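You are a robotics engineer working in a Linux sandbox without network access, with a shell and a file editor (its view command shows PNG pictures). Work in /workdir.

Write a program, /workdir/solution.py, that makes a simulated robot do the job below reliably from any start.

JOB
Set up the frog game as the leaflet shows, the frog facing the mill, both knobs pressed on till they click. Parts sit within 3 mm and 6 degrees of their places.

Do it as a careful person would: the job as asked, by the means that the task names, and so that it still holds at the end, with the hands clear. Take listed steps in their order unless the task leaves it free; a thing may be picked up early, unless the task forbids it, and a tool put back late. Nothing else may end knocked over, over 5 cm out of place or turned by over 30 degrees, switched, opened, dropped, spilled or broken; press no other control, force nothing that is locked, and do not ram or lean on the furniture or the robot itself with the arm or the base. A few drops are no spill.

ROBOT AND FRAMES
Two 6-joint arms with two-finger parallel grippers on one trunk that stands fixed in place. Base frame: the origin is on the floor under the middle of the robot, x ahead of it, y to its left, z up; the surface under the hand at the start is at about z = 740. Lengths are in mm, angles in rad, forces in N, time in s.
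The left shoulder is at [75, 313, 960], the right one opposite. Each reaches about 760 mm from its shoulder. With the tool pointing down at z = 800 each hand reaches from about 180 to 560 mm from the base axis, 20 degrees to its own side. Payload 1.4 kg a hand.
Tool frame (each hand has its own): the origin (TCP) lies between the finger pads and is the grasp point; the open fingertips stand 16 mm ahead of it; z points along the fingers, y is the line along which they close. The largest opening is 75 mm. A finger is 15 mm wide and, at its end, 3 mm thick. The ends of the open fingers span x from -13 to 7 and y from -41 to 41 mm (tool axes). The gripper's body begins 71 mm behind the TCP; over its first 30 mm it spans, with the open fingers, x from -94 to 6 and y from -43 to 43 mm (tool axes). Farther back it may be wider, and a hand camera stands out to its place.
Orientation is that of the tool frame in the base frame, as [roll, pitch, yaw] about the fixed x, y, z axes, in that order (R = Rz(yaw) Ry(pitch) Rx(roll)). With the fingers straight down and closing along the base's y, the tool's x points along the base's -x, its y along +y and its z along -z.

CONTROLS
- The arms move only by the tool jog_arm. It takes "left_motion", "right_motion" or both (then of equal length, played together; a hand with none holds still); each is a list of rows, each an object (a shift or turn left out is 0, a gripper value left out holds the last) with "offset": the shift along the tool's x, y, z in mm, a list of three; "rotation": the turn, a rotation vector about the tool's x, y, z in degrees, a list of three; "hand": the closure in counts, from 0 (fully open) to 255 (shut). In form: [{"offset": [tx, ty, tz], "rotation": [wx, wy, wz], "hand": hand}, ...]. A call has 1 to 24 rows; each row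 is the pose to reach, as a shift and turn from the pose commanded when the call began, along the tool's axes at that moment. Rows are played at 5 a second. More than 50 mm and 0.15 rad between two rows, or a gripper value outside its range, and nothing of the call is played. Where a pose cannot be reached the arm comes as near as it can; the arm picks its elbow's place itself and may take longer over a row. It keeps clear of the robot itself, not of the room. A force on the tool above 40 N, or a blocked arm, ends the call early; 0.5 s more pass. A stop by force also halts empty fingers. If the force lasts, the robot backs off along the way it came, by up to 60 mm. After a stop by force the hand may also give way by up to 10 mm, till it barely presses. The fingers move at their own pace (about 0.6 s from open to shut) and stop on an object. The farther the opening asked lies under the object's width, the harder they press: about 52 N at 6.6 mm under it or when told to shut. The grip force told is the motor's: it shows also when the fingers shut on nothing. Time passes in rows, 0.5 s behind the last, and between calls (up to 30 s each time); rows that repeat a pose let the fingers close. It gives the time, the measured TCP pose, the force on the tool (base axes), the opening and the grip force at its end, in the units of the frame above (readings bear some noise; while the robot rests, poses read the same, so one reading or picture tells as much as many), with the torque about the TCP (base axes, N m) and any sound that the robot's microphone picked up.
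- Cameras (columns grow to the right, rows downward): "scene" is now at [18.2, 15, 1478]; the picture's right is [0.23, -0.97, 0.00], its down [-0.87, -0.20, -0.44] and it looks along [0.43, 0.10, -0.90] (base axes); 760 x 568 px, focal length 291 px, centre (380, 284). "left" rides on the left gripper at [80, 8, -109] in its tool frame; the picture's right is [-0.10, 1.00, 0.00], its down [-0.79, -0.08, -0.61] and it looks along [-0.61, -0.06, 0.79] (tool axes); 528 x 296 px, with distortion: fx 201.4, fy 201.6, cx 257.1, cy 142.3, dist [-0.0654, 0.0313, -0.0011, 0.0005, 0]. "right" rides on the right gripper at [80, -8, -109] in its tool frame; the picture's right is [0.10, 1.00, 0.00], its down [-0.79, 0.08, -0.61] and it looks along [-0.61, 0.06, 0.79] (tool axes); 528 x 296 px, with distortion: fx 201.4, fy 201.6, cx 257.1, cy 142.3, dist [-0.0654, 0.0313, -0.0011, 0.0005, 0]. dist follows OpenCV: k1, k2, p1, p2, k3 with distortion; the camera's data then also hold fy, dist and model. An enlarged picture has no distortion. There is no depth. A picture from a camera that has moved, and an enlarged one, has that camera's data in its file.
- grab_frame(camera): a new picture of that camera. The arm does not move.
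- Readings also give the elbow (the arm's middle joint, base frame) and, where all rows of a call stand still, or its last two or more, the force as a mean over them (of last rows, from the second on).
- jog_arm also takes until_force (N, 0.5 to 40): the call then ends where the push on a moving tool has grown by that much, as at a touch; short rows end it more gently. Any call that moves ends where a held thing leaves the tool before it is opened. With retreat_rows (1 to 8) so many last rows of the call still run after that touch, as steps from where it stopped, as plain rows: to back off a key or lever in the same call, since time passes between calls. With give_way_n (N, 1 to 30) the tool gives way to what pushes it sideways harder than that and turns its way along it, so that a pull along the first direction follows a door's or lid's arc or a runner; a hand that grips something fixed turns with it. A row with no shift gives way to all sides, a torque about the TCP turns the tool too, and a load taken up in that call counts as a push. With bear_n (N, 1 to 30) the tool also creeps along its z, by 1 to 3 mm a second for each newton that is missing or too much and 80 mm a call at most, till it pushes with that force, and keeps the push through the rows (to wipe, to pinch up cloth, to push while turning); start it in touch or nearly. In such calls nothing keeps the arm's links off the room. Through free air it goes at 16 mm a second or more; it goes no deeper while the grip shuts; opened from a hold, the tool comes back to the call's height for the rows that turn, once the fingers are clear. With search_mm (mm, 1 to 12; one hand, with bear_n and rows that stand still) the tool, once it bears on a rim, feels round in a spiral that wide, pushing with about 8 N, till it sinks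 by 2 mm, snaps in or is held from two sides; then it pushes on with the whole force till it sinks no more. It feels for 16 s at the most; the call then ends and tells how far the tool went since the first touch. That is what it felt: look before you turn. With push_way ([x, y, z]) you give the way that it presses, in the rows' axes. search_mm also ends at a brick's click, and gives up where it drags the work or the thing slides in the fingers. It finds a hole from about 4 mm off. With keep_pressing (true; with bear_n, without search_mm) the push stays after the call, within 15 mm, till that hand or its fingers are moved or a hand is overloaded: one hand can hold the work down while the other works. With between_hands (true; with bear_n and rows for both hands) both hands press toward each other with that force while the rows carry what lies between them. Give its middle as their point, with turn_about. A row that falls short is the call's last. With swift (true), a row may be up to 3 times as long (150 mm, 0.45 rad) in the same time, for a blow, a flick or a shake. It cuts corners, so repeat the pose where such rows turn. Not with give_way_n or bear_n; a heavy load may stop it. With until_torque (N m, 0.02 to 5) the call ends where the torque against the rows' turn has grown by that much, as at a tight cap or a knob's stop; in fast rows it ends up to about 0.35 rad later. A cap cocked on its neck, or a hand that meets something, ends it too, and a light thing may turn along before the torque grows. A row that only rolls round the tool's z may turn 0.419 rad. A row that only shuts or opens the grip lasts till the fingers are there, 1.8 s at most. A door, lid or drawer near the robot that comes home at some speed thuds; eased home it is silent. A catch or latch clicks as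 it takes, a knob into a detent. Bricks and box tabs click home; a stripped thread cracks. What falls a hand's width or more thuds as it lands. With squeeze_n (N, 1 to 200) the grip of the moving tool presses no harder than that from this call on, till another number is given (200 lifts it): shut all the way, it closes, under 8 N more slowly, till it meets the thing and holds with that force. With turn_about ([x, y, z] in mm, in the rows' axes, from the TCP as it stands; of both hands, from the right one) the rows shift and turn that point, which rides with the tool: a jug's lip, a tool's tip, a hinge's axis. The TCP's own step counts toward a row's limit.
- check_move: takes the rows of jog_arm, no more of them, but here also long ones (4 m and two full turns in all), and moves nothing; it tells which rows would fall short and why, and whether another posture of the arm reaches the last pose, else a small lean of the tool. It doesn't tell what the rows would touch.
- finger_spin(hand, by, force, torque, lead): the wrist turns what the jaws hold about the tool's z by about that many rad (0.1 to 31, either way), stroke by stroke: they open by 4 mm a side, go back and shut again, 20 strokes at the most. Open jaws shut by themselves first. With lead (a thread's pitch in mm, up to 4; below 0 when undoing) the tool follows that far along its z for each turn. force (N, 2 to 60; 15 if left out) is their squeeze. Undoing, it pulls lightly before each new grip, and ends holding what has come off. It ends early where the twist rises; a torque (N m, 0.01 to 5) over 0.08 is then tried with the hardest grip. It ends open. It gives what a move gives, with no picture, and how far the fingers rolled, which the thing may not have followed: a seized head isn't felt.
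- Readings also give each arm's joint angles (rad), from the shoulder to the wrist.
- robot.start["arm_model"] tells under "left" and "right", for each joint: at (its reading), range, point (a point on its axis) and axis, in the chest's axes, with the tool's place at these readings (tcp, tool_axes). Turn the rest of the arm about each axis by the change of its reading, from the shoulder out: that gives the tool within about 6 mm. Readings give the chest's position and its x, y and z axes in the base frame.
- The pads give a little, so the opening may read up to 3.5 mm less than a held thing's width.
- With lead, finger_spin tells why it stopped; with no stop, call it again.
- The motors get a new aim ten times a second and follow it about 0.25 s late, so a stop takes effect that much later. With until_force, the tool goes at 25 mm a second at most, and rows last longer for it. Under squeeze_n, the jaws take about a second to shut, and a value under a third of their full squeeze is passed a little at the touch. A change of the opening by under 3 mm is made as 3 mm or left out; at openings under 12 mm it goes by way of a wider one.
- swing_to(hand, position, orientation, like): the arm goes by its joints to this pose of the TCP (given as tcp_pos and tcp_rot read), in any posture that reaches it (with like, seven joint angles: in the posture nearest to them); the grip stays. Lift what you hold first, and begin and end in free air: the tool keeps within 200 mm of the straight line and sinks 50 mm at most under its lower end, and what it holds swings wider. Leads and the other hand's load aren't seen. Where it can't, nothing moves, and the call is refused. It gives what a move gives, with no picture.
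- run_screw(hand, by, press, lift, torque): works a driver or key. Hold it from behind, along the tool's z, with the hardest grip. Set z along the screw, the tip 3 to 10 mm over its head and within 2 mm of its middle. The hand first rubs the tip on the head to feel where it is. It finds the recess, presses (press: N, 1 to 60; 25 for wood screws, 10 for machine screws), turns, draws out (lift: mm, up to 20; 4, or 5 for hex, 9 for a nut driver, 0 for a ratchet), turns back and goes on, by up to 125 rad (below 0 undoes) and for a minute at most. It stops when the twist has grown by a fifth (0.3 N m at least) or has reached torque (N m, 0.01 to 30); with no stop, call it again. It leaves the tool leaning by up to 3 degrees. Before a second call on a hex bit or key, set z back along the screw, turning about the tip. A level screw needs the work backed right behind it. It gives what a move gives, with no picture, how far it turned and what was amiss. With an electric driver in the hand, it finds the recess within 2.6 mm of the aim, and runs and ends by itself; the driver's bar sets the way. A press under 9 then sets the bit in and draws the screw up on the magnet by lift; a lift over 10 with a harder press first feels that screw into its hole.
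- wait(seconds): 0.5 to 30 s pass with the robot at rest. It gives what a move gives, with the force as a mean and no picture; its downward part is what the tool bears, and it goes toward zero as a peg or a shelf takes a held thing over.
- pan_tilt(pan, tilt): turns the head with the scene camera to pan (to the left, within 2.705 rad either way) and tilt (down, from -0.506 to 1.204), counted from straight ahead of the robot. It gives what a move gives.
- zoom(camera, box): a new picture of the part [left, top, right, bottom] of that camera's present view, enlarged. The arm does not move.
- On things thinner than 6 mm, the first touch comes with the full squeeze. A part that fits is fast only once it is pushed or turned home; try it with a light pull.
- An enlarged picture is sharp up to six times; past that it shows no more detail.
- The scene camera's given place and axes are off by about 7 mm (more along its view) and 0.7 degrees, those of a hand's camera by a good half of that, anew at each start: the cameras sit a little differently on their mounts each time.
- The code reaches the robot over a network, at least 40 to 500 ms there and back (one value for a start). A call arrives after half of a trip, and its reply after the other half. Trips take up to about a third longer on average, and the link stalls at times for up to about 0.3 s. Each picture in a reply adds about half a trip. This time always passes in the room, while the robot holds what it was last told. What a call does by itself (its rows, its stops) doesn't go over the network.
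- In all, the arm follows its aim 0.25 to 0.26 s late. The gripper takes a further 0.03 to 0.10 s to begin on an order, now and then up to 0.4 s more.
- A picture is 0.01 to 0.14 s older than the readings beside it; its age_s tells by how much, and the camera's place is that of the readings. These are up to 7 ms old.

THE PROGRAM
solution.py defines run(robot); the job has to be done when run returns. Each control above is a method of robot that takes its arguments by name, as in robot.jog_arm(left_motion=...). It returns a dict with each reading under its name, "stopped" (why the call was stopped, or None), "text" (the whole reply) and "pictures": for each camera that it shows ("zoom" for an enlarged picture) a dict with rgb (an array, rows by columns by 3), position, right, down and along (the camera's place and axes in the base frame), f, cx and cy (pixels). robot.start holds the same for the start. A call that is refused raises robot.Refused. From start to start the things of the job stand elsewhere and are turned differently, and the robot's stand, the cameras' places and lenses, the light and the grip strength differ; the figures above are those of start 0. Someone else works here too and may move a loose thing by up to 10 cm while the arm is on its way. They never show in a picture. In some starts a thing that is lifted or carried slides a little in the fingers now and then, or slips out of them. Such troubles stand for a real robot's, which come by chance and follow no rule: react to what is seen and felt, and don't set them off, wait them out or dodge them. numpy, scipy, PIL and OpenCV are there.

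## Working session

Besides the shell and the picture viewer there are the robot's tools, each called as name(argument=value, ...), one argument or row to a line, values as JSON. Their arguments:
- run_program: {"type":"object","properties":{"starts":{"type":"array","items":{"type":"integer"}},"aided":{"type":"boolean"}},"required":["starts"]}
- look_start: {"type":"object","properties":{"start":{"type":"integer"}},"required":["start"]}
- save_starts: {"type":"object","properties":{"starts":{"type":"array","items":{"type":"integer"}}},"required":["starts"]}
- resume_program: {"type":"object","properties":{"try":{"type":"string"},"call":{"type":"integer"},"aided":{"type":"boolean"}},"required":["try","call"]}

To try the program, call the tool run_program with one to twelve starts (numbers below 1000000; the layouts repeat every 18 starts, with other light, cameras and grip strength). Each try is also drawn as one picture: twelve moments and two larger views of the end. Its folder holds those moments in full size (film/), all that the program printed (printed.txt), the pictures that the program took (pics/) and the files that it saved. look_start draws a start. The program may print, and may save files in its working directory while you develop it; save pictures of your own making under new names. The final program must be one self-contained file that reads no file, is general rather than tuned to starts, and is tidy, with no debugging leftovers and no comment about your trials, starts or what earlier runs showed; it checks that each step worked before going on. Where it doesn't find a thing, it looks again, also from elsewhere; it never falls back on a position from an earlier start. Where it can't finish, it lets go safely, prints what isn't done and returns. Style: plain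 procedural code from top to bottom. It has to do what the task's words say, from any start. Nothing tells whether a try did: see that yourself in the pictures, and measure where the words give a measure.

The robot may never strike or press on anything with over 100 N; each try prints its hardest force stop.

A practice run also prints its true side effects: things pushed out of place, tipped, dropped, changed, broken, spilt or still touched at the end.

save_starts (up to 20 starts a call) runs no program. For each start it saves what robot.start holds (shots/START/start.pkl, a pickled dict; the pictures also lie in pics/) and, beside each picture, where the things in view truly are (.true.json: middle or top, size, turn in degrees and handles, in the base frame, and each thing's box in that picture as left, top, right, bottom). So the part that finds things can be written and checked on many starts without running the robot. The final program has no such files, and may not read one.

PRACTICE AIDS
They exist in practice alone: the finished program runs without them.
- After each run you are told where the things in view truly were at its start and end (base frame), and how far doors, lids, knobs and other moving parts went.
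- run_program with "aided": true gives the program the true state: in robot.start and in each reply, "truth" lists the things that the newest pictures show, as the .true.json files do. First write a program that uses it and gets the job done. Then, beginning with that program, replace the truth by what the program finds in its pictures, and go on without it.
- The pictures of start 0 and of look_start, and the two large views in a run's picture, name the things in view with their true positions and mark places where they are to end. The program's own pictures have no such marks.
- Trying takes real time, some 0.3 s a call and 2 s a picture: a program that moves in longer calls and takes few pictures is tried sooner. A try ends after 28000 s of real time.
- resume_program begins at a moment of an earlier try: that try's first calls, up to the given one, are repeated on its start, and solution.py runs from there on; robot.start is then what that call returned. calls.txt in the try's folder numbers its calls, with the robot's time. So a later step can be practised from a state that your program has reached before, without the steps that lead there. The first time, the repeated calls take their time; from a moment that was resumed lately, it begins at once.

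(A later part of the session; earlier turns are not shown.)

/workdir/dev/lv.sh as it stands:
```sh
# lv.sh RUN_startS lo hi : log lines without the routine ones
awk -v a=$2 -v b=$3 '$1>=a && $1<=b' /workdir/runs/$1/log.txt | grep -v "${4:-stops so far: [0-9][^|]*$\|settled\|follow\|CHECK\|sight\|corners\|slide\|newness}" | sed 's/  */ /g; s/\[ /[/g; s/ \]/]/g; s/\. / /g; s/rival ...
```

```bash
cd /workdir; cat src/h_board.py; sh dev/lv.sh 030_start61 865 913 | cut -c1-220
```

```text
# ---------------------------------------------------------------- getting ready, and sliding the board

WORK_X = 375.0  # with the board's middle here, the arms reach its back posts
# Poses from which the left hand's camera looks at the board to learn the arm's errors: (x, y, z) from the board, yaw, lean.
LOOKS = [((-200, 175, 150), -2.0, 0.4), ((-140, 255, 170), -1.9, -0.4), ((-270, 45, 100), -1.5, -0.2), ((-200, 45, 110), 0.5, -0.3),
         ((-120, 95, 100), 0.4, 0.9), ((30, 35, 110), -0.3, 0.7), ((50, 245, 170), -1.0, 0.8)]


def get_ready(robot):
    pictures = robot.start["pictures"]
    WORLD.update({"robot": robot, "scene error": np.eye(4), "gains": {name: grey_gains(view_of(pictures[name])) for name in pictures}})
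    take_readings(robot.start)
    for hand, arm in ARMS.items():
        view = view_of(pictures[hand])
        arm["mount"] = {"pose": inverse(arm["read"]) @ view["pose"], "f": 0.97 * view["f"], "centre": view["centre"], "size": view["size"]}
        set_errors(hand, ERROR_MEAN)
        hold_still(hand)
    PARTS[:] = [{"name": name, "kind": kind, "pose": None, "place": None, "unsure": False, "chosen": False, "put off": 0,
                 "clicked": False, "tried": []} for name, kind in KINDS.items() for _ in kind["places"]]


def survey():
    """Finds the board, which also puts the scene camera's pose right, and the parts."""
    for hand in SIDES:
        park(hand)
    for pan, tilt in ((0.0, 1.03), (0.15, 0.92), (-0.15, 1.12)):
        WORLD["robot"].pan_tilt(pan=pan, tilt=tilt)
        WORLD["overview"] = dict(view_of(WORLD["robot"].grab_frame(camera="scene")["pictures"]["scene"]), camera="scene")
        seen = find_board(scene_view(None))
        if seen is not None:
            WORLD["board"] = WORLD["home"] = pose((seen[0, 3], seen[1, 3], TABLE + BOARD_HEIGHT), rot_z(heading(seen)))
            WORLD["scene error"] = WORLD["board"] @ inverse(seen)
            WORLD["overview"]["pose"] = WORLD["scene error"] @ WORLD["overview"]["pose"]
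            find_leaflet()
            find_parts(scene_view(None))
            return
    raise Setback("the board is not to be seen")


def learn_arm(hand):
    """Shows the board to the hand's camera from several sides, to learn how the arm's readings err."""
    side = SIDES[hand]
    for offset, yaw, lean in LOOKS:
        tool = upright_tool(WORLD["board"][:3, 3] + np.multiply(offset, (1, side, 1)), side * yaw, lean)
        if reach(hand, tool)[1] > 5:
            travel(hand, tool, WIDEST)
            sight_board(hand)
    park(hand)


def slide_board(goal, grips):
    """Slides the board to the goal in strokes; grips holds the tools' poses in the board's frame.

    The wrists are soft, so each arm is told the force it has to bring, which grows while the board lags.
    The board sticks when it is nudged, so all strokes are long ones.
    """
    way = unit(goal[:3, 3] - WORLD["board"][:3, 3])
    forces = dict.fromkeys(SIDES, 3.0)
    for _ in range(12):
        before = WORLD["board"]
        twist = twist_between(before, goal)
        left = twist[:3] @ way
        if left < 5:
            break
        boards = [motion(twist * share, before[:3, 3]) @ before for share in np.linspace(0, 1 / np.ceil(left / 50), 4)]
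        aims = {hand: paced(hand, [pushing(hand, board @ grips[hand], forces[hand] * way) for board in boards], 6) for hand in SIDES}
        count = max(map(len, aims.values()))
        play({hand: [rows[(k + 1) * len(rows) // count - 1 if k else 0] for k in range(count)] for hand, rows in aims.items()})
        gone = np.mean([(tool_at(hand) - before @ grips[hand])[:3, 3] @ way for hand in SIDES])
        move_board(shifted(before, gone * way))
        follow_board(3)
        for hand in SIDES:
            place = (WORLD["board"] @ grips[hand])[:3, 3]
            log("slide", hand, forces[hand], ARMS[hand]["force"], twist_between(WORLD["board"] @ grips[hand], tool_at(hand)) * [1, 1, 1, 57, 57, 57])
            miss = place - tool_at(hand)[:3, 3]
            if np.linalg.norm(miss) > 20:
                raise Setback("the %s hand slipped off the board" % hand)
            if abs(miss[2]) > 4:
                ARMS[hand]["sag"] = ARMS[hand]["sag"] + np.linalg.solve(joint_rates(hand, ARMS[hand]["joints"]), np.r_[miss * Z, ORIGIN])
            forces[hand] += np.clip(0.2 * ((boards[-1] @ grips[hand])[:3, 3] - place) @ way, -3, 3)
    play({hand: paced(hand, [pushing(hand, WORLD["board"] @ grips[hand])], 6) for hand in SIDES})


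def reach_for_board(grips, opening, back):
    """Brings both hands down to their grips on the board, this much short of them."""
    for hand in SIDES:
        travel(hand, shifted(WORLD["board"] @ grips[hand], back + 55 * Z), opening)
        sight_board(hand)
    follow_board()
    for hand in SIDES:
        tool = shifted(WORLD["board"] @ grips[hand], back)
        move(hand, [shifted(tool, 28 * Z)])
        settle(hand, shifted(tool, 28 * Z))
        move(hand, [shifted(tool, 16 * Z)], 8)
        settle(hand, shifted(tool, 16 * Z))
        move(hand, [tool], 6)


def leave_board(back):
    tools = {hand: shifted(tool_at(hand), back) for hand in SIDES}
    play({hand: paced(hand, straight(hand, [tool, shifted(tool, 60 * Z)]), 10) for hand, tool in tools.items()})
    for hand in SIDES:
        park(hand)


def pull_board():
    """Draws the board toward the robot by the front walls of its two front post sockets."""
    grips = {hand: upright_tool((3.7 - BOARD_HALF[0], side * (POST_Y + 4), 0), -side * np.pi / 2, 0.3) @ pose((-2, 0, -6.5))
             for hand, side in SIDES.items()}
    reach_for_board(grips, 22, 0 * X)
    for hand in SIDES:
        set_fingers(hand, 0)
        log("pinch", ARMS[hand]["opening"])
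    try:
        if not all(3 < arm["opening"] < 11 for arm in ARMS.values()):
            raise Setback("the fingers missed the board's wall")
        slide_board(shifted(WORLD["home"], (WORK_X - WORLD["home"][0, 3]) * X), grips)
    finally:
        for hand in SIDES:
            set_fingers(hand, 22)
        leave_board(0 * X)


def board_is_home():
    return np.linalg.norm((WORLD["board"] - WORLD["home"])[:3, 3]) < 20


def push_board():
    """Pushes the board back to where it lay, with shut fingers on its front face."""
    grips = {hand: pose((-BOARD_HALF[0] - 2.5, side * 135, -22), rot_y(-0.22)) @ upright_tool((0, 0, 0), -side * np.pi / 2, 0.15)
             @ pose((-2, 0, -16)) for hand, side in SIDES.items()}
    reach_for_board(grips, 0, -7 * X)
    try:
        slide_board(WORLD["home"], grips)
    finally:
        leave_board(-10 * X)
877 TEXT stops so far: 1, the hardest at 45 N | stopped in row 10 (right hand): the force on the tool passed its limit at 45 N (the readings are from after the stop); the
882 SETBACK the arm stopped: stopped in row 10 (right hand): the force on the tool passed its limit at 45 N (the readings are from after the stop); the commanded pose is 
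884 STEP push 2
913 END () 1232.80
```

```bash
cd /workdir; cat src/i_handle.py
```

```text
# ---------------------------------------------------------------- taking parts and putting them down

def holds_something(hand):
    arm = ARMS[hand]
    return arm["opening"] > max(2, arm["width"] - 25)


def measure_hold(hand, watched=True):
    """Finds out from pictures how the part sits in the hand: about as before, or, if a second look agrees, clearly otherwise."""
    arm = ARMS[hand]
    part = arm["part"]
    if not holds_something(hand):
        raise Setback("the %s is not in the hand" % part["name"])
    wobble = 2.5 if part["name"] in ("frog", "knob", "wheel") else 0.3 if "panel" in part["name"] else 0.7
    for _ in range(2):
        views = [hand_view(hand, corners_of(part))] + (watched and watchers_views(corners_of(part)) or [scene_view(corners_of(part))])
        tool = tool_at(hand)
        spreads = [spread_of((1.3 * size, 1, 1.3 * size), (wobble, max(wobble, 1.5 * size), wobble), tool) for size in (1, 3, 10)]
        frame, share = fit_part(part, tool @ arm["hold"], views, spreads, tool[:3, 3])
        if share > 0.5 and np.linalg.norm((frame - tool @ arm["hold"])[:3, 3]) < 12:
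            break
    for swing in (-0.5, 0.5, -1, 1, -1.5, 1.5) if share < 0.5 else ():
        swung = tool @ motion((0, 0, 0, 0, swing, 0), PAD) @ arm["hold"]
        other, other_share = fit_part(part, swung, views, spreads[2:], tool[:3, 3])
        if other_share > max(0.55, share + 0.05):
            frame, share = other, other_share
    log("hold", twist_between(arm["hold"], inverse(tool) @ frame) * [1, 1, 1, 57, 57, 57])
    if share < 0.4:
        raise Setback("the %s does not sit in the hand as it should" % part["name"])
    arm["hold"], part["pose"] = inverse(tool) @ frame, frame


def lift_for(hand, frame):
    """How far the held part has to rise from this pose to be clear of all around it."""
    part = ARMS[hand]["part"]
    points, bodies = apply(frame, part["kind"]["points"]), obstacles(part)
    return next((lift for lift in range(40, 110, 10) if clearance(points + lift * Z, bodies) > 9), 110)


def come_to(part, plan):
    """Brings the open hand to its hold on the part, looking twice on the way whether the part is still there."""
    hand, start = plan["hand"], plan["ends"][0]
    grip = start["frame"] @ plan["hold"]
    hold = inverse(part["pose"]) @ grip
    travel(hand, shifted(grip, start["exit"]), start["opening"])
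    for left, step, within in ((0.4, 14, 2), (0, 8, 1.6)):
        view = hand_view(hand, corners_of(part))
        spreads = [spread_of((shift, shift, rise), (tilt, tilt, shift)) for shift, rise, tilt in ((2.5, 1.2, 0.4), (7, 3, 2))]
        seen, share = fit_part(part, part["pose"], [view], spreads)
        if left and mistaken(part, [view], share):
            raise Setback("a post was taken for one of the other length")
        if share > 0.45 and np.linalg.norm((seen - part["pose"])[:3, 3]) < (16 if left and share > 0.7 else 8):
            grip, part["pose"] = seen @ hold, seen
        elif left or cover(view, part, part["pose"])[1] > 0.4:
            part.update(pose=None, place=None)
            raise Setback("the %s is no longer where it was seen" % part["name"])
        if left and part["name"] == "knob" and shows_bore(view, part):
            part["pose"] = part["pose"] @ pose(KNOB_HEIGHT * Z, rot_x(np.pi))
            raise Setback("the knob stands on its head")
        ARMS[hand]["leaving"] = start
        move(hand, [shifted(grip, left * start["exit"])], step)
        settle(hand, shifted(grip, left * start["exit"]), within)
    return grip


def grasp(part, plan):
    """Shuts the fingers on the part as planned; returns the tool's pose for that."""
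    hand, grip = plan["hand"], come_to(part, plan)
    arm = ARMS[hand]
    # The shutting fingers centre the part and turn it flat; in their own plane it stays where it is.
    miss = twist_between(np.eye(4), inverse(tool_at(hand)) @ grip) * (1, 0, 1, 0, 1, 0)
    set_fingers(hand, 0)
    log("grasp", arm["opening"], plan["width"])
    if not -4.5 < arm["opening"] - plan["width"] < (6.5 if part["name"] == "frog" else 3.2):
        part["unsure"] = True
        raise Setback("the fingers did not get the %s as planned" % part["name"])
    part["place"] = None
    arm.update(part=part, hold=motion(miss, np.zeros(3)) @ inverse(plan["hold"]), leaving=None,
               width=max(plan["width"], arm["opening"]))
    return grip


def take(part, plan):
    """Picks the part up and checks how it sits in the hand; if that cannot be made out, it is put back."""
    part["tried"].append((plan["hand"], plan["hold"]))
    hand, grip = plan["hand"], grasp(part, plan)
    part["rested"] = grip @ ARMS[hand]["hold"]
    move(hand, [shifted(grip, 12 * Z), shifted(grip, lift_for(hand, grip @ ARMS[hand]["hold"]) * Z)], 8)
    try:
        measure_hold(hand, False)
    except Setback:
        if holds_something(hand):
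            move(hand, [shifted(grip, 3 * Z)], 5)
            let_go(hand, plan["ends"][0])
            part["pose"] = None
        raise


def hand_over(giver, takings):
    """Holds the part out in mid-air and lets the other hand take it by one of these moves; returns that move."""
    arm, part = ARMS[giver], ARMS[giver]["part"]
    for _ in range(3):
        plan = plan_meeting(part, {"hand": giver, "hold": inverse(arm["hold"]), "width": arm["width"]}, takings)
        if not plan:
            raise Setback("the %s cannot be handed over as it sits in the hand" % part["name"])
        frame = plan["ends"][0]["frame"]
        log("HANDOVER", part["name"], plan["cost"], frame[:3, 3], (frame @ inverse(arm["hold"]))[:3, 2] * 10, (frame @ plan["hold"])[:3, 2] * 10, plan["hold"][:3, 3], plan["width"])
        travel(giver, tool_for(giver, frame))
        settle(giver, tool_for(giver, frame), 2)
        measure_hold(giver, False)
        if np.linalg.norm(corners_of(part) - apply(frame, part["kind"]["hull"]["corners"]), axis=1).max() < 6:
            break
    plan["ends"][0]["frame"] = part["pose"]
    grasp(part, plan)
    arm.update(part=None, leaving=plan["release"])
    back_off(giver)
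    park(giver)
    measure_hold(plan["hand"], False)
    return plan


def draw_near(part):
    """Presses on a part that no hold can get at, and draws it to a better spot; returns whether there was a way to."""
    plan = plan_draw(part)
    if not plan:
        log("NO WAY", part["name"])
        part["unsure"] = True
        return False
    log("DRAW", part["name"], part["pose"][:3, 3], plan["way"], (part["pose"] @ plan["hold"])[:3, 2] * 10)
    hand, way, tool = plan["hand"], plan["way"], shifted(come_to(part, plan), -4 * Z)
    tools = [shifted(tool, share * way) for share in np.linspace(0, 1, 10)]
    play({hand: paced(hand, [pushing(hand, tool, -4 * Z, apply(tool, 16 * Z))], 3)})
    log("pressed", tool_at(hand)[:3, 3] - tool[:3, 3])
    play({hand: paced(hand, [pushing(hand, tool, 2 * unit(way) - 4 * Z, apply(tool, 16 * Z)) for tool in tools], 8)})
    log("drawn", tool_at(hand)[:3, 3] - tools[-1][:3, 3])
    part["pose"] = shifted(part["pose"], way)
    back_off(hand)
    park(hand)
    part["pose"] = None
    return True


def tool_for(hand, frame):
    return frame @ inverse(ARMS[hand]["hold"])


def bring(hand, frame, points, within=1.0):
    """Takes the held part straight to a pose and lets it rest there, with these points of it that near to their places."""
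    move(hand, [tool_for(hand, frame)], 8)
    settle(hand, tool_for(hand, frame), within, apply(ARMS[hand]["hold"], points), 5)


def lead(hand, steps, point=ORIGIN, pace=3.0):
    """Leads the held part through pairs of a pose and the force with which a point of it is to push."""
    play({hand: paced(hand, [pushing(hand, tool_for(hand, frame), force, apply(frame, point)) for frame, force in steps], pace)})


def let_go(hand, end):
    """Eases the hand, opens it and takes it away from the part."""
    arm = ARMS[hand]
    tool = tool_at(hand)
    play({hand: paced(hand, [pushing(hand, tool)], 4)})
    arm.update(part=None, leaving=end)
    back_off(hand)


def back_off(hand):
    end, tool = ARMS[hand]["leaving"], tool_at(hand)
    set_fingers(hand, end["opening"])
    near = paced(hand, straight(hand, [shifted(tool, 0.3 * end["exit"])], tool), 7)
    play({hand: near + straight(hand, [shifted(tool, end["exit"])], shifted(tool, 0.3 * end["exit"]))})
    ARMS[hand]["leaving"] = None


def set_down(hand, end, sure=True):
    """Leaves the held part on the table, or a panel in its rack."""
    part, frame = ARMS[hand]["part"], end["frame"]
    racked = "panel" in part["name"] and frame[2, 2] > 0.9
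    travel(hand, tool_for(hand, shifted(frame, (45 if racked else 30) * Z)))
    if sure or racked:
        measure_hold(hand, False)
    if racked:
        across = WORLD["rack"][:3, 1]
        ARMS[hand].update(end=end, rise=30)
        enter(hand, shifted(frame, 27 * Z), shifted(frame, 12 * Z), ORIGIN, [shift * across for shift in (0, 2, -2, 4, -4)])
    else:
        bring(hand, shifted(frame, 5 * Z), part["kind"]["hull"]["corners"], 2)
    lead(hand, [(shifted(frame, -Z), -1.5 * Z)])
    let_go(hand, end)
    part["pose"] = frame


# ---------------------------------------------------------------- fitting parts into the game

def hover(hand, frame):
    """Carries the part to a pose near its place, sends the other hand to watch it, and looks at both."""
    arm = ARMS[hand]
    travel(hand, tool_for(hand, frame))
    tools = [tool_for(hand, shifted(arm["end"]["frame"], share * arm["rise"] * Z)) for share in (0.6, 0)]
    scenes = [(tool @ arm["hold"], view_from(hand, tool), joints_at(hand, tool)) for tool in tools]
    watch(OTHER[hand], arm["part"], scenes, [joints_at(hand, shifted(tools[1], arm["end"]["exit"]))])
    settle(hand, tool_for(hand, frame), 2.5)
    look_again(hand)


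def look_again(hand):
    before = WORLD["board"]
    if not sight_board(hand):
        follow_board()
    if np.linalg.norm((WORLD["board"] - before)[:3, 3]) > 3:
        raise Setback("the board has moved")
    measure_hold(hand)


def poise(hand, frame, points, within=1.0):
    """Lets the held part rest at a pose, and checks by sight that it has not slid in the fingers meanwhile."""
    arm = ARMS[hand]
    for _ in range(4):
        if not landing(hand, [arm["end"]["frame"]], arm["rise"], False):
            raise Setback("the %s sits askew in the hand" % arm["part"]["name"])
        bring(hand, frame, points, within)
        before = apply(arm["hold"], points)
        measure_hold(hand)
        if np.linalg.norm(apply(arm["hold"], points) - before, axis=1).max() < 1.3 * within:
            return


def miss_of(hand, frame, point=ORIGIN):
    """Where a point of the held part is, counted from where this pose of the part has it."""
    return apply(ARMS[hand]["part"]["pose"], point) - apply(frame, point)


def tilted(rim, foot, corner, shares, back=0.0, depth=0.0, twist=0.0):
    """A part's pose over its socket with one corner of its foot lowest, that far back from the socket's corner and that deep."""
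    slopes = np.multiply(shares, 0.05 + 1.4 / np.array(foot[1])) * corner
    return rim @ pose(np.r_[-back * corner, -depth]) @ motion((0, 0, 0, -slopes[1], slopes[0], twist), np.r_[corner * foot[0], 0])


def best_corners(hand, rim):
    """The foot's corners, the one first at which the arm has the most room to tilt the part."""
    arm = ARMS[hand]
    points, bodies, options = hand_points(hand, arm["opening"]), obstacles(arm["part"]), []
    for corner in np.array([(1, 1), (-1, -1), (1, -1), (-1, 1)]):
        tools = [tool_for(hand, tilted(rim, arm["part"]["kind"]["foot"], corner, 1, 3, depth)) for depth in (5, -14)]
        options.append((min(clearance(apply(tools[0], points), bodies, 10), reach(hand, np.array(tools))[1].min() / 3), corner))
    options.sort(key=lambda option: -option[0])
    log("corners", options)
    return [corner for room, corner in options if room > min(3, options[0][0] - 0.1)]


def without_lift(hand, force, point):
    """The force, with as much more downward push as keeps the soft arm from rising at this point."""
    rates = joint_rates(hand, ARMS[hand]["joints"])
    rates = rates[:3] + np.cross(rates[3:].T, point - tool_at(hand)[:3, 3]).T
    give = rates / STIFFNESS @ rates[2]
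    return force - max(0, give @ force) / give[2] * Z


def sink(hand, target, step, force, wiggle):
    """Lets the held part down to its place in steps, so that it never pushes hard; returns how far above it it rests."""
    height, stuck = miss_of(hand, target)[2], 0
    while stuck < 2 and (height > 0.8 or stuck == 0):
        frame = shifted(target, max(0, height - step) * Z)
        twists = (wiggle, -wiggle, 0) if stuck else (0,)
        lead(hand, [(frame @ pose(rotation=rot_z(twist)), -force * (1 + stuck) * Z) for twist in twists], pace=4)
        before, height = height, miss_of(hand, target)[2]
        log("sink", miss_of(hand, target), np.degrees(twist_between(target, ARMS[hand]["part"]["pose"])[3:]), ARMS[hand]["force"])
        stuck = stuck + 1 if before - height < 1.2 or height < 0.8 else 0
    lead(hand, [(shifted(target, max(0, height) * Z), -0.7 * Z)])
    measure_hold(hand)
    log("rests", miss_of(hand, target), np.degrees(twist_between(target, ARMS[hand]["part"]["pose"])[3:]))
    return miss_of(hand, target)[2]


def into_socket(hand, target):
    """Dips one corner of the foot into the socket, slides it against both walls there, and rights the part as it sinks."""
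    foot = ARMS[hand]["part"]["kind"]["foot"]
    rim = shifted(target, (WORLD["board"][2, 3] - target[2, 3]) * Z)
    corners = best_corners(hand, rim)
    dip = min((0.05 + 1.4 / size) * (size - 2.5) for size in foot[1])
    hover(hand, tilted(rim, foot, corners[0], 1, 3, -14))
    for corner in (corners * 4)[:4]:
        point, walls, away = np.r_[corner * foot[0], 0], rim[:3, :2] * corner, -0.025 * corner[0] * corner[1]
        poise(hand, tilted(rim, foot, corner, 1, 3, -4), [point, -point])
        log("dip", corner, miss_of(hand, rim, point))
        for deeper in (0, 1.5, 3):
            if miss_of(hand, rim, point)[2] > 1.2 - dip:
                lead(hand, [(tilted(rim, foot, corner, 1, 3, dip + deeper), -0.8 * Z)])
                log("dipped", miss_of(hand, rim, point))
        # Each step: the shares of the tilt, how much deeper, the twist, and the pushes toward both walls and down.
        into_corner = [(1, 0, 0, 0, 0, 0.8), (1, 0, 0, 2.6, 0.5, 0.8), (1, 0, 0, 0.8, 2.6, 0.8), (1, 0.5, 0, 2.4, 0.8, 1.2), (1, 2, 0, 0.8, 0.8, 2)]
        along_wall = [((1, 0), 0, away, 0.3, 0.7, 1), ((1, 0), 1, away, 0.3, 0.3, 1.5), ((1, 0), 1, -away, 1.5, 0.3, 1.5), ((1, 0), 2, 0, 0.7, 0, 2)]
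        for steps in (into_corner, along_wall):
            depth = max(dip - 1, -miss_of(hand, rim, point)[2])
            if steps is into_corner or depth < dip + 2.5 or foot[1][1] < 2 * foot[0][1]:
                lead(hand, [(tilted(rim, foot, corner, shares, 0, depth + deeper, twist),
                             without_lift(hand, walls @ push - down * Z, apply(rim, point)))
                            for shares, deeper, twist, *push, down in steps], point)
                log("slid", miss_of(hand, rim, point), np.degrees(twist_between(rim, ARMS[hand]["part"]["pose"])[3:]))
        if sink(hand, target, 3.5, 2.5, 0.03) < 3:
            return
        lead(hand, [(ARMS[hand]["part"]["pose"], 0 * Z), (shifted(rim, 8 * Z), 0 * Z)], pace=5)
        look_again(hand)
    raise Setback("the %s does not go into its socket" % ARMS[hand]["part"]["name"])


def enter(hand, above, below, point, nudges):
    """Lowers the held part lightly from one pose to another till a point of it gets there, if need be a little aside."""
    for nudge in nudges:
        poise(hand, shifted(above, nudge), [point], 0.9)
        log("above", nudge, miss_of(hand, above, point))
        lead(hand, [(shifted(below, nudge), -0.5 * Z)], point, 2.0)
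        log("below", miss_of(hand, below, point))
        measure_hold(hand)
        log("below", miss_of(hand, below, point))
        miss = miss_of(hand, below, point)
        if miss[2] < 0.45 * (apply(above, point) - apply(below, point))[2] and np.linalg.norm(miss[:2]) < 4:
            return
        lead(hand, [(shifted(above, nudge), 0 * Z)])
        look_again(hand)
    raise Setback("the %s does not go in" % ARMS[hand]["part"]["name"])


def rest_on(hand, target, step, force, within):
    if sink(hand, target, step, force, 0.01) > within:
        raise Setback("the %s does not go all the way down" % ARMS[hand]["part"]["name"])


def into_forks(hand, target):
    hover(hand, shifted(target, 34 * Z))
    poise(hand, shifted(target, 28 * Z), [ORIGIN], 0.9)
    across = WORLD["board"][:3, 1]
    enter(hand, shifted(target, 18 * Z), shifted(target, 7 * Z), ORIGIN, [0 * across, 0 * across, 1.5 * across, -1.5 * across])
    rest_on(hand, target, 4, 1, 3.5)
    # The axle has play along its length, so the wheel is shifted to the middle before it is let go.
    for _ in range(3):
        aside = miss_of(hand, target) @ across
        log("aside", aside)
        if abs(aside) < 0.7:
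            break
        settle(hand, shifted(tool_at(hand), -aside * across), 0.5, [ORIGIN], 3)
        measure_hold(hand)


def into_grooves(hand, target):
    """Sets a panel's ends into their posts' grooves, one after the other, and lets it down."""
    back = ARMS[hand]["part"]["name"] == "back panel"
    end = 135 * Y * np.sign(tool_for(hand, np.eye(4))[1, 0]) * -1 if back else 95 * X
    along = target[:3, :3] @ unit(end)
    across, tops = np.cross(Z, along), np.array([TALL, TALL if back else SHORT]) - POST_DEPTH

    def held(first, second, shift):
        slope = (second - first) / (2 * np.linalg.norm(end))
        return motion(np.r_[first * Z + shift * along, slope * across], apply(target, end)) @ target

    high = max(tops[0] + 3, tops[1] + 17)
    hover(hand, held(tops[0] + 15, high + 12, -2))
    enter(hand, held(tops[0] + 3, high, -2), held(tops[0] - 6, high - 9, -2), end,
          [0 * across, 0 * across, 1.5 * across, -1.5 * across, -1.5 * along])
    low = min(tops[0] - 8, tops[1] + 3)
    move(hand, [tool_for(hand, held(low + 2, tops[1] + 5, 0))], 5)
    look_again(hand)
    enter(hand, held(low, tops[1] + 3, 0.8), held(low - 5, tops[1] - 6, 0.8), -end,
          [0 * along, 1.2 * along, along + 1.5 * across, along - 1.5 * across, 2.5 * along])
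    rest_on(hand, target, 10, 1.5, 7)


def press_home(hand, seat):
    """Presses the held knob down ever harder till it clicks; returns whether it did."""
    WORLD["heard"] = ""
    for force in (4, 10, 15, 20, 25, 30, 34):
        try:
            lead(hand, [(seat, -force * Z)], pace=2.5)
        except Setback:
            break
        log("press", force, miss_of(hand, seat), np.degrees(twist_between(seat, ARMS[hand]["part"]["pose"])[3:]), ARMS[hand]["force"])
        if WORLD["heard"] or np.linalg.norm(miss_of(hand, seat)) > 6 + force:
            break
    lead(hand, [(seat, -3 * Z), (seat, -Z)], pace=2.5)
    return "snap" in WORLD["heard"] or "click" in WORLD["heard"]


def onto_peg(hand, target):
    """Sets the knob on its post's peg and presses it home. Once it is down it is not lifted: it would take the post along."""
    knob = ARMS[hand]["part"]
    hover(hand, shifted(target, 26 * Z))
    post = min((part for part in PARTS if part["name"] == "tall post" and part["place"] is not None),
               key=lambda part: np.linalg.norm(part["pose"][:3, 3] - target[:3, 3]))
    top = apply(post["pose"], box((-12, 12), (-12, 12), (TALL - 35, TALL + 12)))
    views = watchers_views(top) + [hand_view(hand, top)]
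    seen, share = fit_part(post, post["pose"], views, [spread_of(1.5, 0.7)], target[:3, 3])
    log("peg", apply(seen, TALL * Z) - target[:3, 3])
    seat = shifted(target, apply(seen, TALL * Z) - target[:3, 3]) if share > 0.5 else target
    enter(hand, shifted(seat, 14 * Z), shifted(seat, 4 * Z), ORIGIN, [ORIGIN, ORIGIN] + [1.2 * way for way in (X, Y, -X, -Y)])
    for _ in range(2):
        if not knob["clicked"]:
            knob["clicked"] = press_home(hand, seat)
    if not knob["clicked"]:
        measure_hold(hand)
        if np.linalg.norm(miss_of(hand, seat)) > 4:
            raise Setback("the knob does not go onto its peg")


FITTINGS = {"wheel": (into_forks, 38), "back panel": (into_grooves, 108), "side panel": (into_grooves, 102), "knob": (onto_peg, 27)}


def choose_part(name, place):
    """The loose part for a place, freshly measured.

    Those that were put off come last. Of the others it is one that was handled before, else the one nearest to a part that
    is hemmed in, or to the place.
    """
    near = next((part["pose"] for part in known_parts() if part["put off"] > 2), WORLD["board"] @ place)
    part = min(loose_parts(name), key=lambda part: (part["put off"], not part["chosen"], np.linalg.norm((part["pose"] - near)[:3, 3])))
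    part["chosen"] = True
    if part["unsure"]:
        inspect(part)
    elif not look_closer(part):
        part["pose"] = None
    if part["pose"] is None:
        raise Setback("the %s is no longer where it was seen" % name)
    return part


def work_on(name, place):
    """One move toward filling a place of the game: a part goes into it, or is set down where it can be taken better."""
    fitting, rise = FITTINGS.get(name, (into_socket, 35))
    part = choose_part(name, place)
    if part["place"] is not None:
        return
    plan = plan_move(part, WORLD["board"] @ place, rise)
    if not plan:
        if not (part["put off"] and draw_near(part)):
            part["put off"] += 1
        return
    log("PLAN", name, plan["hand"], plan["cost"], plan["final"], plan["width"], plan["hold"][:3, 3], plan["hold"][:3, 2] * 10, [e["opening"] for e in plan["ends"]], "takings" in plan)
    take(part, plan)
    if "takings" in plan:
        plan.update(hand_over(plan["hand"], plan["takings"]))
    hand = plan["hand"]
    end = landing(hand, [plan["ends"][1]["frame"]], rise if plan["final"] else 30)
    if not end:
        raise Setback("the %s sits askew in the hand" % name)
    if plan["final"]:
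        ARMS[hand].update(end=end, rise=rise)
        fitting(hand, end["frame"])
        let_go(hand, landing(hand, [end["frame"]], 0, False) or end)
        part.update(pose=end["frame"], place=place)
        for other in PARTS:
            other["put off"] = min(other["put off"], 2) * (other["place"] is None)
    else:
        set_down(hand, end)
        part["tried"].pop()
    park(hand)
    follow_board()
    if ARMS[OTHER[hand]]["watching"]:
        sight_board(OTHER[hand])
    if np.abs(part["pose"][2, :3]).max() < 0.999 or not look_closer(part):
        part.update(pose=None, place=None)
    log("DONE", name, part["place"] is not None, part["pose"] is not None)
    park(OTHER[hand])


def fetch_board():
    """Sets aside the parts that lie where the board is to slide, and draws it near."""
    length = WORLD["board"][0, 3] - WORK_X
    swept = (solid([box((-BOARD_HALF[0] - length - 25, BOARD_HALF[0]), (-BOARD_HALF[1] - 5, BOARD_HALF[1] + 5), (-40, 40))], 60), WORLD["board"])
    for part in known_parts():
        if part["place"] is None and clearance(apply(part["pose"], part["kind"]["points"]), [swept], 25, 0) < 10:
            plan = plan_aside(part, [swept])
            if not plan:
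                raise Setback("the %s is in the board's way and cannot be moved" % part["name"])
            log("ASIDE", part["name"], plan["ends"][1]["frame"][:3, 3])
            take(part, plan)
            set_down(plan["hand"], plan["ends"][1])
            part["tried"].pop()
            park(plan["hand"])
    pull_board()
```

```bash
cd /workdir; awk '$1>=845 && $1<=885' runs/030_start61/log.txt | cut -c1-260 | head -50; sed -n '868,880p' runs/030_start61/calls.txt | cut -c1-200; cat src/e_arm.py
```

```text
845 press 4 [-1.   1.   0.8] [0.1 0.1 0.1] [1.6 0.3 7.6]
846 HEARD snap
846 press 10 [-2.   0.7 -1. ] [ 0.2 -0.2 -0. ] [ 1.1  0.8 12.9]
852 follow board [374.1  -8.2 774. ] 0.06 0.97
853 sight left 0.83 [ 0.1 -0.2 -0.1  0.1  0.  -0.1] [0.7 0.5 0.5]
855 fit look_closer knob 0.84 0 ((l 0.76 81) (s 0.90 90)) [ 0.3 -0.2 -0.3  0.7  0.2 -2.9] 
855 DONE knob True True
856 CHECKPOINT 1140.90 2605.75 135.33
857 follow board [374.1  -8.2 774. ] 0.08 0.96
858 STEP push 1
861 sight left 0.81 [-0.6  0.3 -0.4  0.1  0.1 -0.2] [0.1 0.1 0.2]
864 sight right 0.74 [ 0.1  0.7 -1.1 -0.   0.1  0. ] [0.1 0.2 0.2]
865 follow board [374.1  -8.2 774. ] 0.10 0.88
870   settled 4 1.16
871   settled 0 0.66
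874   settled 1 0.52
875   settled 0 0.69
877 TEXT stops so far: 1, the hardest at 45 N | stopped in row 10 (right hand): the force on the tool passed its limit at 45 N (the readings are from after the stop); the commanded pose is now the measured one
878 TEXT stops so far: 1, the hardest at 45 N
879 TEXT stops so far: 1, the hardest at 45 N
880 TEXT stops so far: 1, the hardest at 45 N
881 TEXT stops so far: 1, the hardest at 45 N
882 TEXT stops so far: 1, the hardest at 45 N
882 SETBACK the arm stopped: stopped in row 10 (right hand): the force on the tool passed its limit at 45 N (the readings are from after the stop); the commanded pose is now the measured one 
882 CHECKPOINT 1183.40 2665.43 137.48
883 follow board [379.8  -8.3 774. ] 0.31 0.93
884 STEP push 2
885 TEXT stops so far: 1, the hardest at 45 N
868 1158.5 s jog_arm
869 1159.4 s jog_arm
870 1160.3 s jog_arm
871 1161.3 s jog_arm
872 1162.6 s jog_arm
873 1163.7 s jog_arm
874 1164.6 s jog_arm
875 1165.6 s jog_arm
876 1167.0 s jog_arm
877 1169.7 s jog_arm
878 1170.6 s swing_to
879 1171.4 s swing_to
880 1173.7 s jog_arm

# ---------------------------------------------------------------- moving the arms

STIFFNESS = np.array([280.0, 290.0, 180.0, 11.5, 9.5, 11.0])  # of the joints, N m / rad
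PLAY = 0.0025  # the first joint's link trails its motor by this much, either way
WORLD = {"heard": ""}
ARMS = {hand: {"errors": ERROR_MEAN, "doubt": np.diag(ERROR_SIZE ** 2), "sightings": [], "sag": np.zeros(6), "pan": 0.0, "lead": 0.0,
               "part": None, "leaving": None, "watching": False} for hand in SIDES}


class Setback(Exception):
    """A step did not work; the text says why."""


def note_joints(hand, read):
    """Notes the joints' angles at a pose as the motors tell it, allowing for the first joint's play."""
    arm = ARMS[hand]
    arm["read"], arm["joints"] = read, joints_for(hand, read)[0]
    arm["pan"] = arm["joints"][0] = np.clip(arm["pan"], arm["joints"][0] - PLAY, arm["joints"][0] + PLAY)


def take_readings(reply):
    for hand, arm in ARMS.items():
        if hand + "_tcp_pos" in reply:
            note_joints(hand, pose(reply[hand + "_tcp_pos"], Rotation.from_euler("xyz", reply[hand + "_tcp_rot"]).as_matrix()))
            arm["opening"], arm["force"] = reply[hand + "_grip_width"], np.array(reply[hand + "_wrist_force"])
            if arm["part"]:
                arm["part"]["pose"] = tool_at(hand) @ arm["hold"]
    return reply


def tool_at(hand, joints=None):
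    """The tool's true pose at these joint readings, or at the present ones."""
    joints = ARMS[hand]["joints"] if joints is None else joints
    return erring_tool(hand, joints, ARMS[hand]["errors"], gravity_torques(hand, joints))


def reach(hand, tool):
    """Joint readings that put the tool roughly at this true pose, and their slack. The elbow stays a little bent: a straight arm shakes."""
    return joints_for(hand, ARMS[hand]["from foot"] @ tool, ARMS[hand]["errors"][:6], 0.27)


def joints_at(hand, tool):
    """Joint readings that put the tool at this true pose."""
    rough = joints = reach(hand, tool)[0]
    for _ in range(2):
        joints = rough - np.r_[0, ARMS[hand]["errors"][6:10] * gravity_torques(hand, joints), 0]
    return joints


def pushing(hand, tool, force=(0, 0, 0), point=None):
    """The joint aims with which the tool rests at a true pose while it pushes with a force at a point (or the TCP)."""
    joints, force = joints_at(hand, tool), np.asarray(force, float)
    wrench = np.r_[force, np.cross(np.zeros(3) if point is None else point - tool[:3, 3], force)]
    return joints + ARMS[hand]["sag"] + joint_rates(hand, joints).T @ wrench / 1000 / STIFFNESS


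def hold_still(hand):
    """Names the arm's aim outright, since rows only count from the last aim."""
    arm = ARMS[hand]
    arm.update({"aim": arm["joints"], "motor aim": arm["read"], "lead": joints_for(hand, arm["read"])[0][0] - arm["pan"]})
    try:
        take_readings(WORLD["robot"].swing_to(hand=hand, position=arm["read"][:3, 3].tolist(),
                                              orientation=Rotation.from_matrix(arm["read"][:3, :3]).as_euler("xyz").tolist()))
    except WORLD["robot"].Refused as refusal:
        log("REFUSED", refusal)
        pass


def paced(hand, way, step):
    """Joint aims along a way from the arm's present aim, so close that the tool moves a step at most between two."""
    corners = np.array([ARMS[hand]["aim"]] + list(way))
    fine = np.vstack([corners[:1]] + [np.linspace(a, b, 2 + int(np.abs(b - a).max() / 0.05))[1:] for a, b in zip(corners, corners[1:])])
    tools = [arm_chain(hand, joints)[1] for joints in fine]
    twists = np.array([twist_between(a, b) for a, b in zip(tools, tools[1:])])
    lengths = np.max([np.linalg.norm(twists[:, :3], axis=1) / step, np.linalg.norm(twists[:, 3:], axis=1) / min(0.125, step / 220),
                      np.abs(np.diff(fine, axis=0)).max(axis=1) / 0.15], axis=0)
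    marks = np.r_[0, np.cumsum(lengths + 1e-6)]
    stops = np.linspace(0, marks[-1], int(np.ceil(marks[-1])) + 1)[1:]
    return list(np.column_stack([np.interp(stops, marks, column) for column in fine.T]))


def rows_for(hand, aims, opening):
    """The rows of one call for these joint aims; the first joint's motor leads by the play."""
    arm, rows = ARMS[hand], []
    from_start = inverse(arm["motor aim"])
    for aim in aims:
        arm["lead"] = np.clip(arm["lead"] + 6 * (aim[0] - arm["aim"][0]), -PLAY, PLAY)
        arm["aim"], arm["motor aim"] = aim, arm_chain(hand, aim + arm["lead"] * np.eye(6)[0])[1]
        arm["pan"] = np.clip(arm["pan"], aim[0] - 3 * PLAY, aim[0] + 3 * PLAY)
        step = from_start @ arm["motor aim"]
        rows.append({"offset": step[:3, 3].tolist(), "rotation": np.degrees(turn_vector(step)).tolist()})
        if opening is not None:
            rows[-1]["hand"] = int(np.clip((WIDEST - opening) / 0.294, 0, 255))
    return rows


def play(aims, opening=None):
    """Plays lists of joint aims, one for each hand named, as rows; a stop is a setback."""
    count = max(len(rows) for rows in aims.values())
    for first in range(0, count, 24):
        motions = {hand + "_motion": rows_for(hand, (rows + rows[-1:] * count)[first:min(count, first + 24)], opening)
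                   for hand, rows in aims.items()}
        try:
            reply = take_readings(WORLD["robot"].jog_arm(**motions))
        except WORLD["robot"].Refused as refusal:
            reply = {"stopped": refusal, "text": ""}
        WORLD["heard"] += str(reply.get("heard") or "")
        if reply.get("heard"): log("HEARD", reply["heard"])
        for hand in aims:
            if reply["stopped"] or hand + " hand out of reach" in reply["text"]:
                hold_still(hand)
        if reply["stopped"]:
            raise Setback("the arm stopped: %s" % reply["stopped"])
        if "out of reach" in reply["text"] and first + 24 < count:
            raise Setback("the arm fell short")


def straight(hand, tools, start=None):
    """The joint aims that take the tool in straight lines through these true poses."""
    way = []
    for a, b in zip([tool_at(hand) if start is None else start] + tools, tools):
        twist = twist_between(a, b)
        count = 1 + int(max(np.linalg.norm(twist[:3]) / 12, np.linalg.norm(twist[3:]) / 0.1))
        way += [pushing(hand, motion(twist * k / count, a[:3, 3]) @ a) for k in range(1, count + 1)]
    return way


def move(hand, tools, step=14.0, opening=None):
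    play({hand: paced(hand, straight(hand, tools), step)}, opening)


def settle(hand, tool, within=1.2, points=((0, 0, 0), (0, 0, -60)), tries=4):
    """Makes up for the arm's sag till these points of the tool rest that near to where a true pose has them."""
    arm, wanted = ARMS[hand], joints_at(hand, tool)
    for k in range(tries + 1):
        miss = np.linalg.norm(apply(tool_at(hand), points) - apply(tool, points), axis=1).max()
        if miss < within or k == tries:
            log("  settled", k, miss)
            return
        aim = arm["aim"] + (0.9 if miss > 3 else 0.6) * (wanted - arm["joints"])
        arm["sag"] = np.clip(aim - wanted, -0.08, 0.08)
        play({hand: paced(hand, [wanted + arm["sag"]], 8)})


def set_fingers(hand, opening):
    play({hand: [ARMS[hand]["aim"]] * 2}, opening)
```

```bash
cd /workdir; awk '$1>=884' runs/030_start61/log.txt | grep -v TEXT | cut -c1-200 | head -50; grep -h "slide" runs/030_start6[0-3]/log.txt | tail -24 | cut -c1-150; cat dev/rp.py | head -50
```

```text
884 STEP push 2
886 sight left 0.79 [ 0.4  0.7 -0.1 -0.  -0.   0.1] [0.1 0.1 0.2]
888 sight right 0.74 [-0.2  0.7 -0.2 -0.1  0.   0.2] [0.1 0.2 0.2]
889 follow board [379.8  -8.3 774. ] 0.33 0.84
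891   settled 1 1.02
893   settled 1 0.80
895   settled 0 0.88
896   settled 0 0.67
899 follow board [406.7  -8.2 774. ] 0.38 0.86
899 slide left 3.00 [-11.8  -0.2   8.1] [ 3.6  1.3 -1.4 -0.6  3.6  1.4]
899 slide right 3.00 [-12.4  -0.3   9.5] [ 2.3 -0.4 -1.9  0.3  3.9 -1.1]
901 follow board [450.8  -6.7 774. ] 0.37 0.86
901 slide left 6.00 [-6.2  2.1  1.4] [ 1.6 -0.3  3.6  0.  -1.8  0.6]
901 slide right 6.00 [-8.5 -0.1  1.3] [ 0.6  1.2  3.7  0.1 -1.7 -0.6]
903 follow board [480.   -6.4 774. ] 0.50 0.77
903 slide left 4.76 [-6.3  0.6  1.2] [ 2.3  1.5  0.9 -0.2  1.   0.6]
903 slide right 4.77 [-6.7 -1.3 -0.4] [ 1.1 -0.1 -0.   0.2  1.2 -0.8]
905 follow board [524.1  -5.1 774. ] 0.43 0.74
905 slide left 6.16 [-8.3  1.3  0.8] [ 1.9 -0.6  5.6 -0.1 -1.9  0.9]
905 slide right 6.05 [-8.  -1.   0.7] [ 1.   0.9  3.   0.  -1.6 -0.7]
907 follow board [556.2  -4.8 774. ] 0.84 0.68
907 slide left 5.18 [-8.1  2.6  1.3] [ 2.1  1.8 -4.5  0.2 -0.3  0.3]
907 slide right 5.08 [-7.7 -1.4 -1.3] [ 1.4  0.5  1.4  0.2 -0.1 -1.1]
911 CHECKPOINT 1232.80 2762.60 141.20
912 follow board [556.1  -4.8 774. ] 0.93 0.95
913 END () 1232.80
824 slide left 4.87 [-7.1  0.8  1.3] [ 2.6 -0.1  2.2 -0.2 -0.6  0.3]
824 slide right 5.02 [-7.  -0.5 -0.8] [ 3.   0.6  2.9 -0.  -0.8 -0.7]
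826 slide left 5.07 [-7.9  1.2  0.6] [ 3.  -0.6  2.2 -0.2 -0.9  1.1]
826 slide right 4.95 [-7.8 -0.3 -0.2] [ 3.1  0.6  3.3  0.3 -1.  -0.2]
98 slide left 3.00 [8.5 1.2 3.1] [-3.8 -1.8 -0.6 -0.5 -1.5  0.3]
98 slide right 3.00 [ 7.3 -0.5  2.8] [-4.3  0.9 -1.8  0.3 -1.1  0. ]
100 slide left 4.59 [8.8 0.  4.9] [-4.  -1.7 -0.8 -0.5 -0.3  0.3]
100 slide right 4.85 [ 8.1  0.6 -0.5] [-3.9  1.1 -1.5  0.1  0.5  0.3]
102 slide left 5.35 [ 8.9 -0.8  4. ] [-3.9 -1.8 -1.2 -0.9 -0.1  0.3]
102 slide right 5.23 [ 6.  -1.4  0.5] [-3.9  1.4 -1.4  0.3  0.7  0.4]
104 slide left 5.82 [9.7 1.5 6.8] [-4.9 -1.8 -1.3 -1.  -0.4  0.3]
104 slide right 5.47 [ 8.6 -0.7  3.1] [-4.3  1.7 -1.6  0.3  0.3  0.3]
106 slide left 7.00 [9.7 1.4 5.5] [-4.7 -1.8 -1.2 -1.1  0.5  0.2]
106 slide right 6.14 [ 5.6 -2.9  3.2] [-4.3  2.1 -1.8  0.4  0.6  0.3]
813 slide left 3.00 [-8.3 -0.9 -0.4] [ 2.9  1.4 -1.6 -0.3  2.6  0.6]
813 slide right 3.00 [-9.5  0.4  6.2] [ 3.5 -0.1 -2.5  0.5  2.8 -0.4]
815 slide left 5.44 [-6.4  0.2  1. ] [ 1.5 -0.   1.5 -0.  -1.1  0.4]
815 slide right 5.71 [-4.6 -1.4 -0.5] [ 1.9  2.   3.   0.4 -1.9 -1. ]
817 slide left 4.69 [-10.    1.1   2.2] [2.8 0.2 0.1 0.1 1.4 0.8]
817 slide right 4.63 [-8.1 -0.9 -1. ] [ 3.4  0.1 -0.7  0.1  1.3 -0.5]
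819 slide left 6.13 [-7.7  0.4 -0.2] [ 1.4 -0.5  3.5 -0.  -1.7  0.3]
819 slide right 6.30 [-8.  -1.1 -0.5] [ 2.   2.3  3.2  0.4 -2.1 -1. ]
821 slide left 4.81 [-7.7  0.2 -0.1] [ 2.6  0.5  0.3 -0.1  1.1  0.2]
821 slide right 4.83 [-7.8 -2.4  0.5] [ 2.7  0.5 -1.3  0.2  0.5 -0.9]
# offline replay of recorded fits:  exec this, then  for r in records(run): redo(r)
exec(open('/workdir/dev/lib.py').read())
import functools
@functools.lru_cache(None)
def zooms(run):
    calls=[l.split() for l in open('/workdir/runs/%s/calls.txt'%run)]
    z=[int(c[0]) for c in calls if c[0].isdigit() and c[-1]=='zoom']
    pics=sorted(glob.glob('/workdir/runs/%s/pics/*_zoom.png'%run),key=lambda p:int(p.split('/')[-1].split('_')[0]))
    z=z[len(z)-len(pics):]
    return dict(zip(z,pics))
def records(run,who=None,name=None,lo=0,hi=1e9):
    f=open('/workdir/runs/%s/records.pkl'%run,'rb')
    while True:
        try: r=pickle.load(f)
        except EOFError: return
        r['run']=run; r['name']=r['state']['parts'][r['part']]['name']; r['call']=r['state']['calls']
        if (who is None or r['who'] in who) and (name is None or r['name'] in name) and lo<=r['call']<=hi: yield r
def load_view(run,v):
    w=view_of(load_pic(zooms(run)[v['call']]),WORLD['gains'][v['camera']])
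    return dict(v,rgb=w['rgb'],maps={})
def setup(r):
    WORLD.clear(); load_state(r['state'])
    return PARTS[r['part']],[load_view(r['run'],v) for v in r['views']]
def err(r,frame):
    if isinstance(r['truth'],str): return np.full(3,np.nan)
    m=KINDS[r['name']]['hull']['middle']
    return r['truth']+apply(frame,m)-apply(r['best'][0],m)
def redo(r):
    part,views=setup(r)
    frame,share=fit_part(part,r['frame'],views,r['spreads'],r['pivot'])
    return frame,share,part,views
```

```bash
cd /workdir; ls runs/030_start61/film | head -20; grep -n "877\|876" runs/030_start61/log.txt | cut -c1-400 | head; ls runs/030_start61 | head -8; cat src/y_dev.py | head -80
```

```text
00_0s.png
01_48s.png
02_84s.png
03_135s.png
04_190s.png
05_304s.png
06_422s.png
07_620s.png
08_725s.png
09_903s.png
10_1057s.png
11_1234s.png
696:877 TEXT stops so far: 1, the hardest at 45 N | stopped in row 10 (right hand): the force on the tool passed its limit at 45 N (the readings are from after the stop); the commanded pose is now the measured one
calls.txt
film
film.png
fit_024_left_sight.jpg
fit_026_left_sight.jpg
fit_028_left_sight.jpg
fit_030_left_sight.jpg
fit_032_left_sight.jpg

import os, pickle, re, time, traceback
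DEV = {"file": None, "t0": time.time(), "calls": 0, "truth": [], "pictures": 0, "time": 0, "records": None}


def log(*items):
    def show(item):
        if isinstance(item, np.ndarray):
            return np.array2string(item, precision=1, suppress_small=True, max_line_width=250)
        if isinstance(item, (list, tuple)):
            return "(" + " ".join(map(show, item)) + ")"
        return "%.2f" % item if isinstance(item, (float, np.floating)) else str(item)
    print("%d" % DEV["calls"], *map(show, items), file=DEV["file"], flush=True)


def keep_picture(name, view, bodies, others):
    if DEV["file"] is None:
        return
    im = np.ascontiguousarray((np.clip(view["rgb"], 0, 1) ** 0.8 * 255).astype(np.uint8)[..., ::-1])
    for k in range(len(bodies)):
        points = seen_edges(view, bodies, k, others, 500)[0]
        for u in project(view, points)[0]:
            cv2.circle(im, (int(u[0] * 16), int(u[1] * 16)), 8, (255, 255, 0), -1, cv2.LINE_AA, 4)
    cv2.imwrite("fit_%03d_%s_%s.jpg" % (view.get("call", DEV["calls"]), view["camera"], name.replace(" ", "")), im, [cv2.IMWRITE_JPEG_QUALITY, 85])


def truth_of(part, frame):
    names = {"frog": "cast frog", "mill": "mill frame", "wheel": "paddle wheel", "knob": "post knob"}
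    middle = apply(frame, part["kind"]["hull"]["middle"])
    things = [t for t in DEV["truth"] if t["name"] == names.get(part["name"], part["name"])]
    boards = [t for t in DEV["truth"] if t["name"] == "game board"]
    if not things:
        return ""
    thing = min(things, key=lambda t: np.linalg.norm(middle - t["centre"]))
    offset = WORLD["board"][:3, 3] - 17 * Z - boards[0]["centre"] if boards else DEV.get("offset", 0)
    DEV["offset"] = offset
    return middle - offset - thing["centre"]


def index_of(part):
    return next((k for k, other in enumerate(PARTS) if other is part), None)


def snapshot(full=False):
    state = {"calls": DEV["calls"], "world": {k: v for k, v in WORLD.items() if k != "robot" and (full or k != "leaflet")},
             "arms": {hand: dict(arm, part=index_of(arm["part"]), sightings=arm["sightings"] if full else [], doubt=arm["doubt"] if full else None)
                      for hand, arm in ARMS.items()},
             "parts": [{k: v for k, v in part.items() if k != "kind"} for part in PARTS]}
    if "overview" in WORLD:
        state["world"]["overview"] = dict(WORLD["overview"], rgb=None, maps={})
    return state


def load_state(state):
    DEV["calls"] = state["calls"]
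    WORLD.update(state["world"])
    PARTS[:] = [dict({"clicked": False, "put off": 0, "rested": part["pose"]} | part, kind=KINDS[part["name"]]) for part in state["parts"]]
    ARMS.update({hand: dict(arm, part=None if arm["part"] is None else PARTS[arm["part"]]) for hand, arm in state["arms"].items()})
    for part in PARTS:
        if part["place"] is not None:
            part["place"] = next((p for p in part["kind"]["places"] if np.allclose(p, part["place"])), None)


def record(part, frame, views, spreads, given, best, kept):
    if DEV["file"] is None or DEV.get("quiet"):
        return
    who = traceback.extract_stack()[-3].name
    if who != "fits_of":
        log("fit", who, part["name"], best[1], kept[0], [(c, *v) for c, v in kept[1].items()],
            twist_between(frame, best[0]) * [1, 1, 1, 57, 57, 57], truth_of(part, best[0]))
        for view in views:
            keep_picture(part["name"], view, bodies_of(part, best[0]), in_the_way(view, part))
    pickle.dump({"who": who, "state": snapshot(), "part": index_of(part), "frame": frame, "spreads": spreads, "pivot": given, "best": best,
                 "truth": truth_of(part, best[0]), "views": [dict(view, rgb=None, maps={}) for view in views]}, DEV["records"])
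    DEV["records"].flush()


plain_enlarged = enlarged
```

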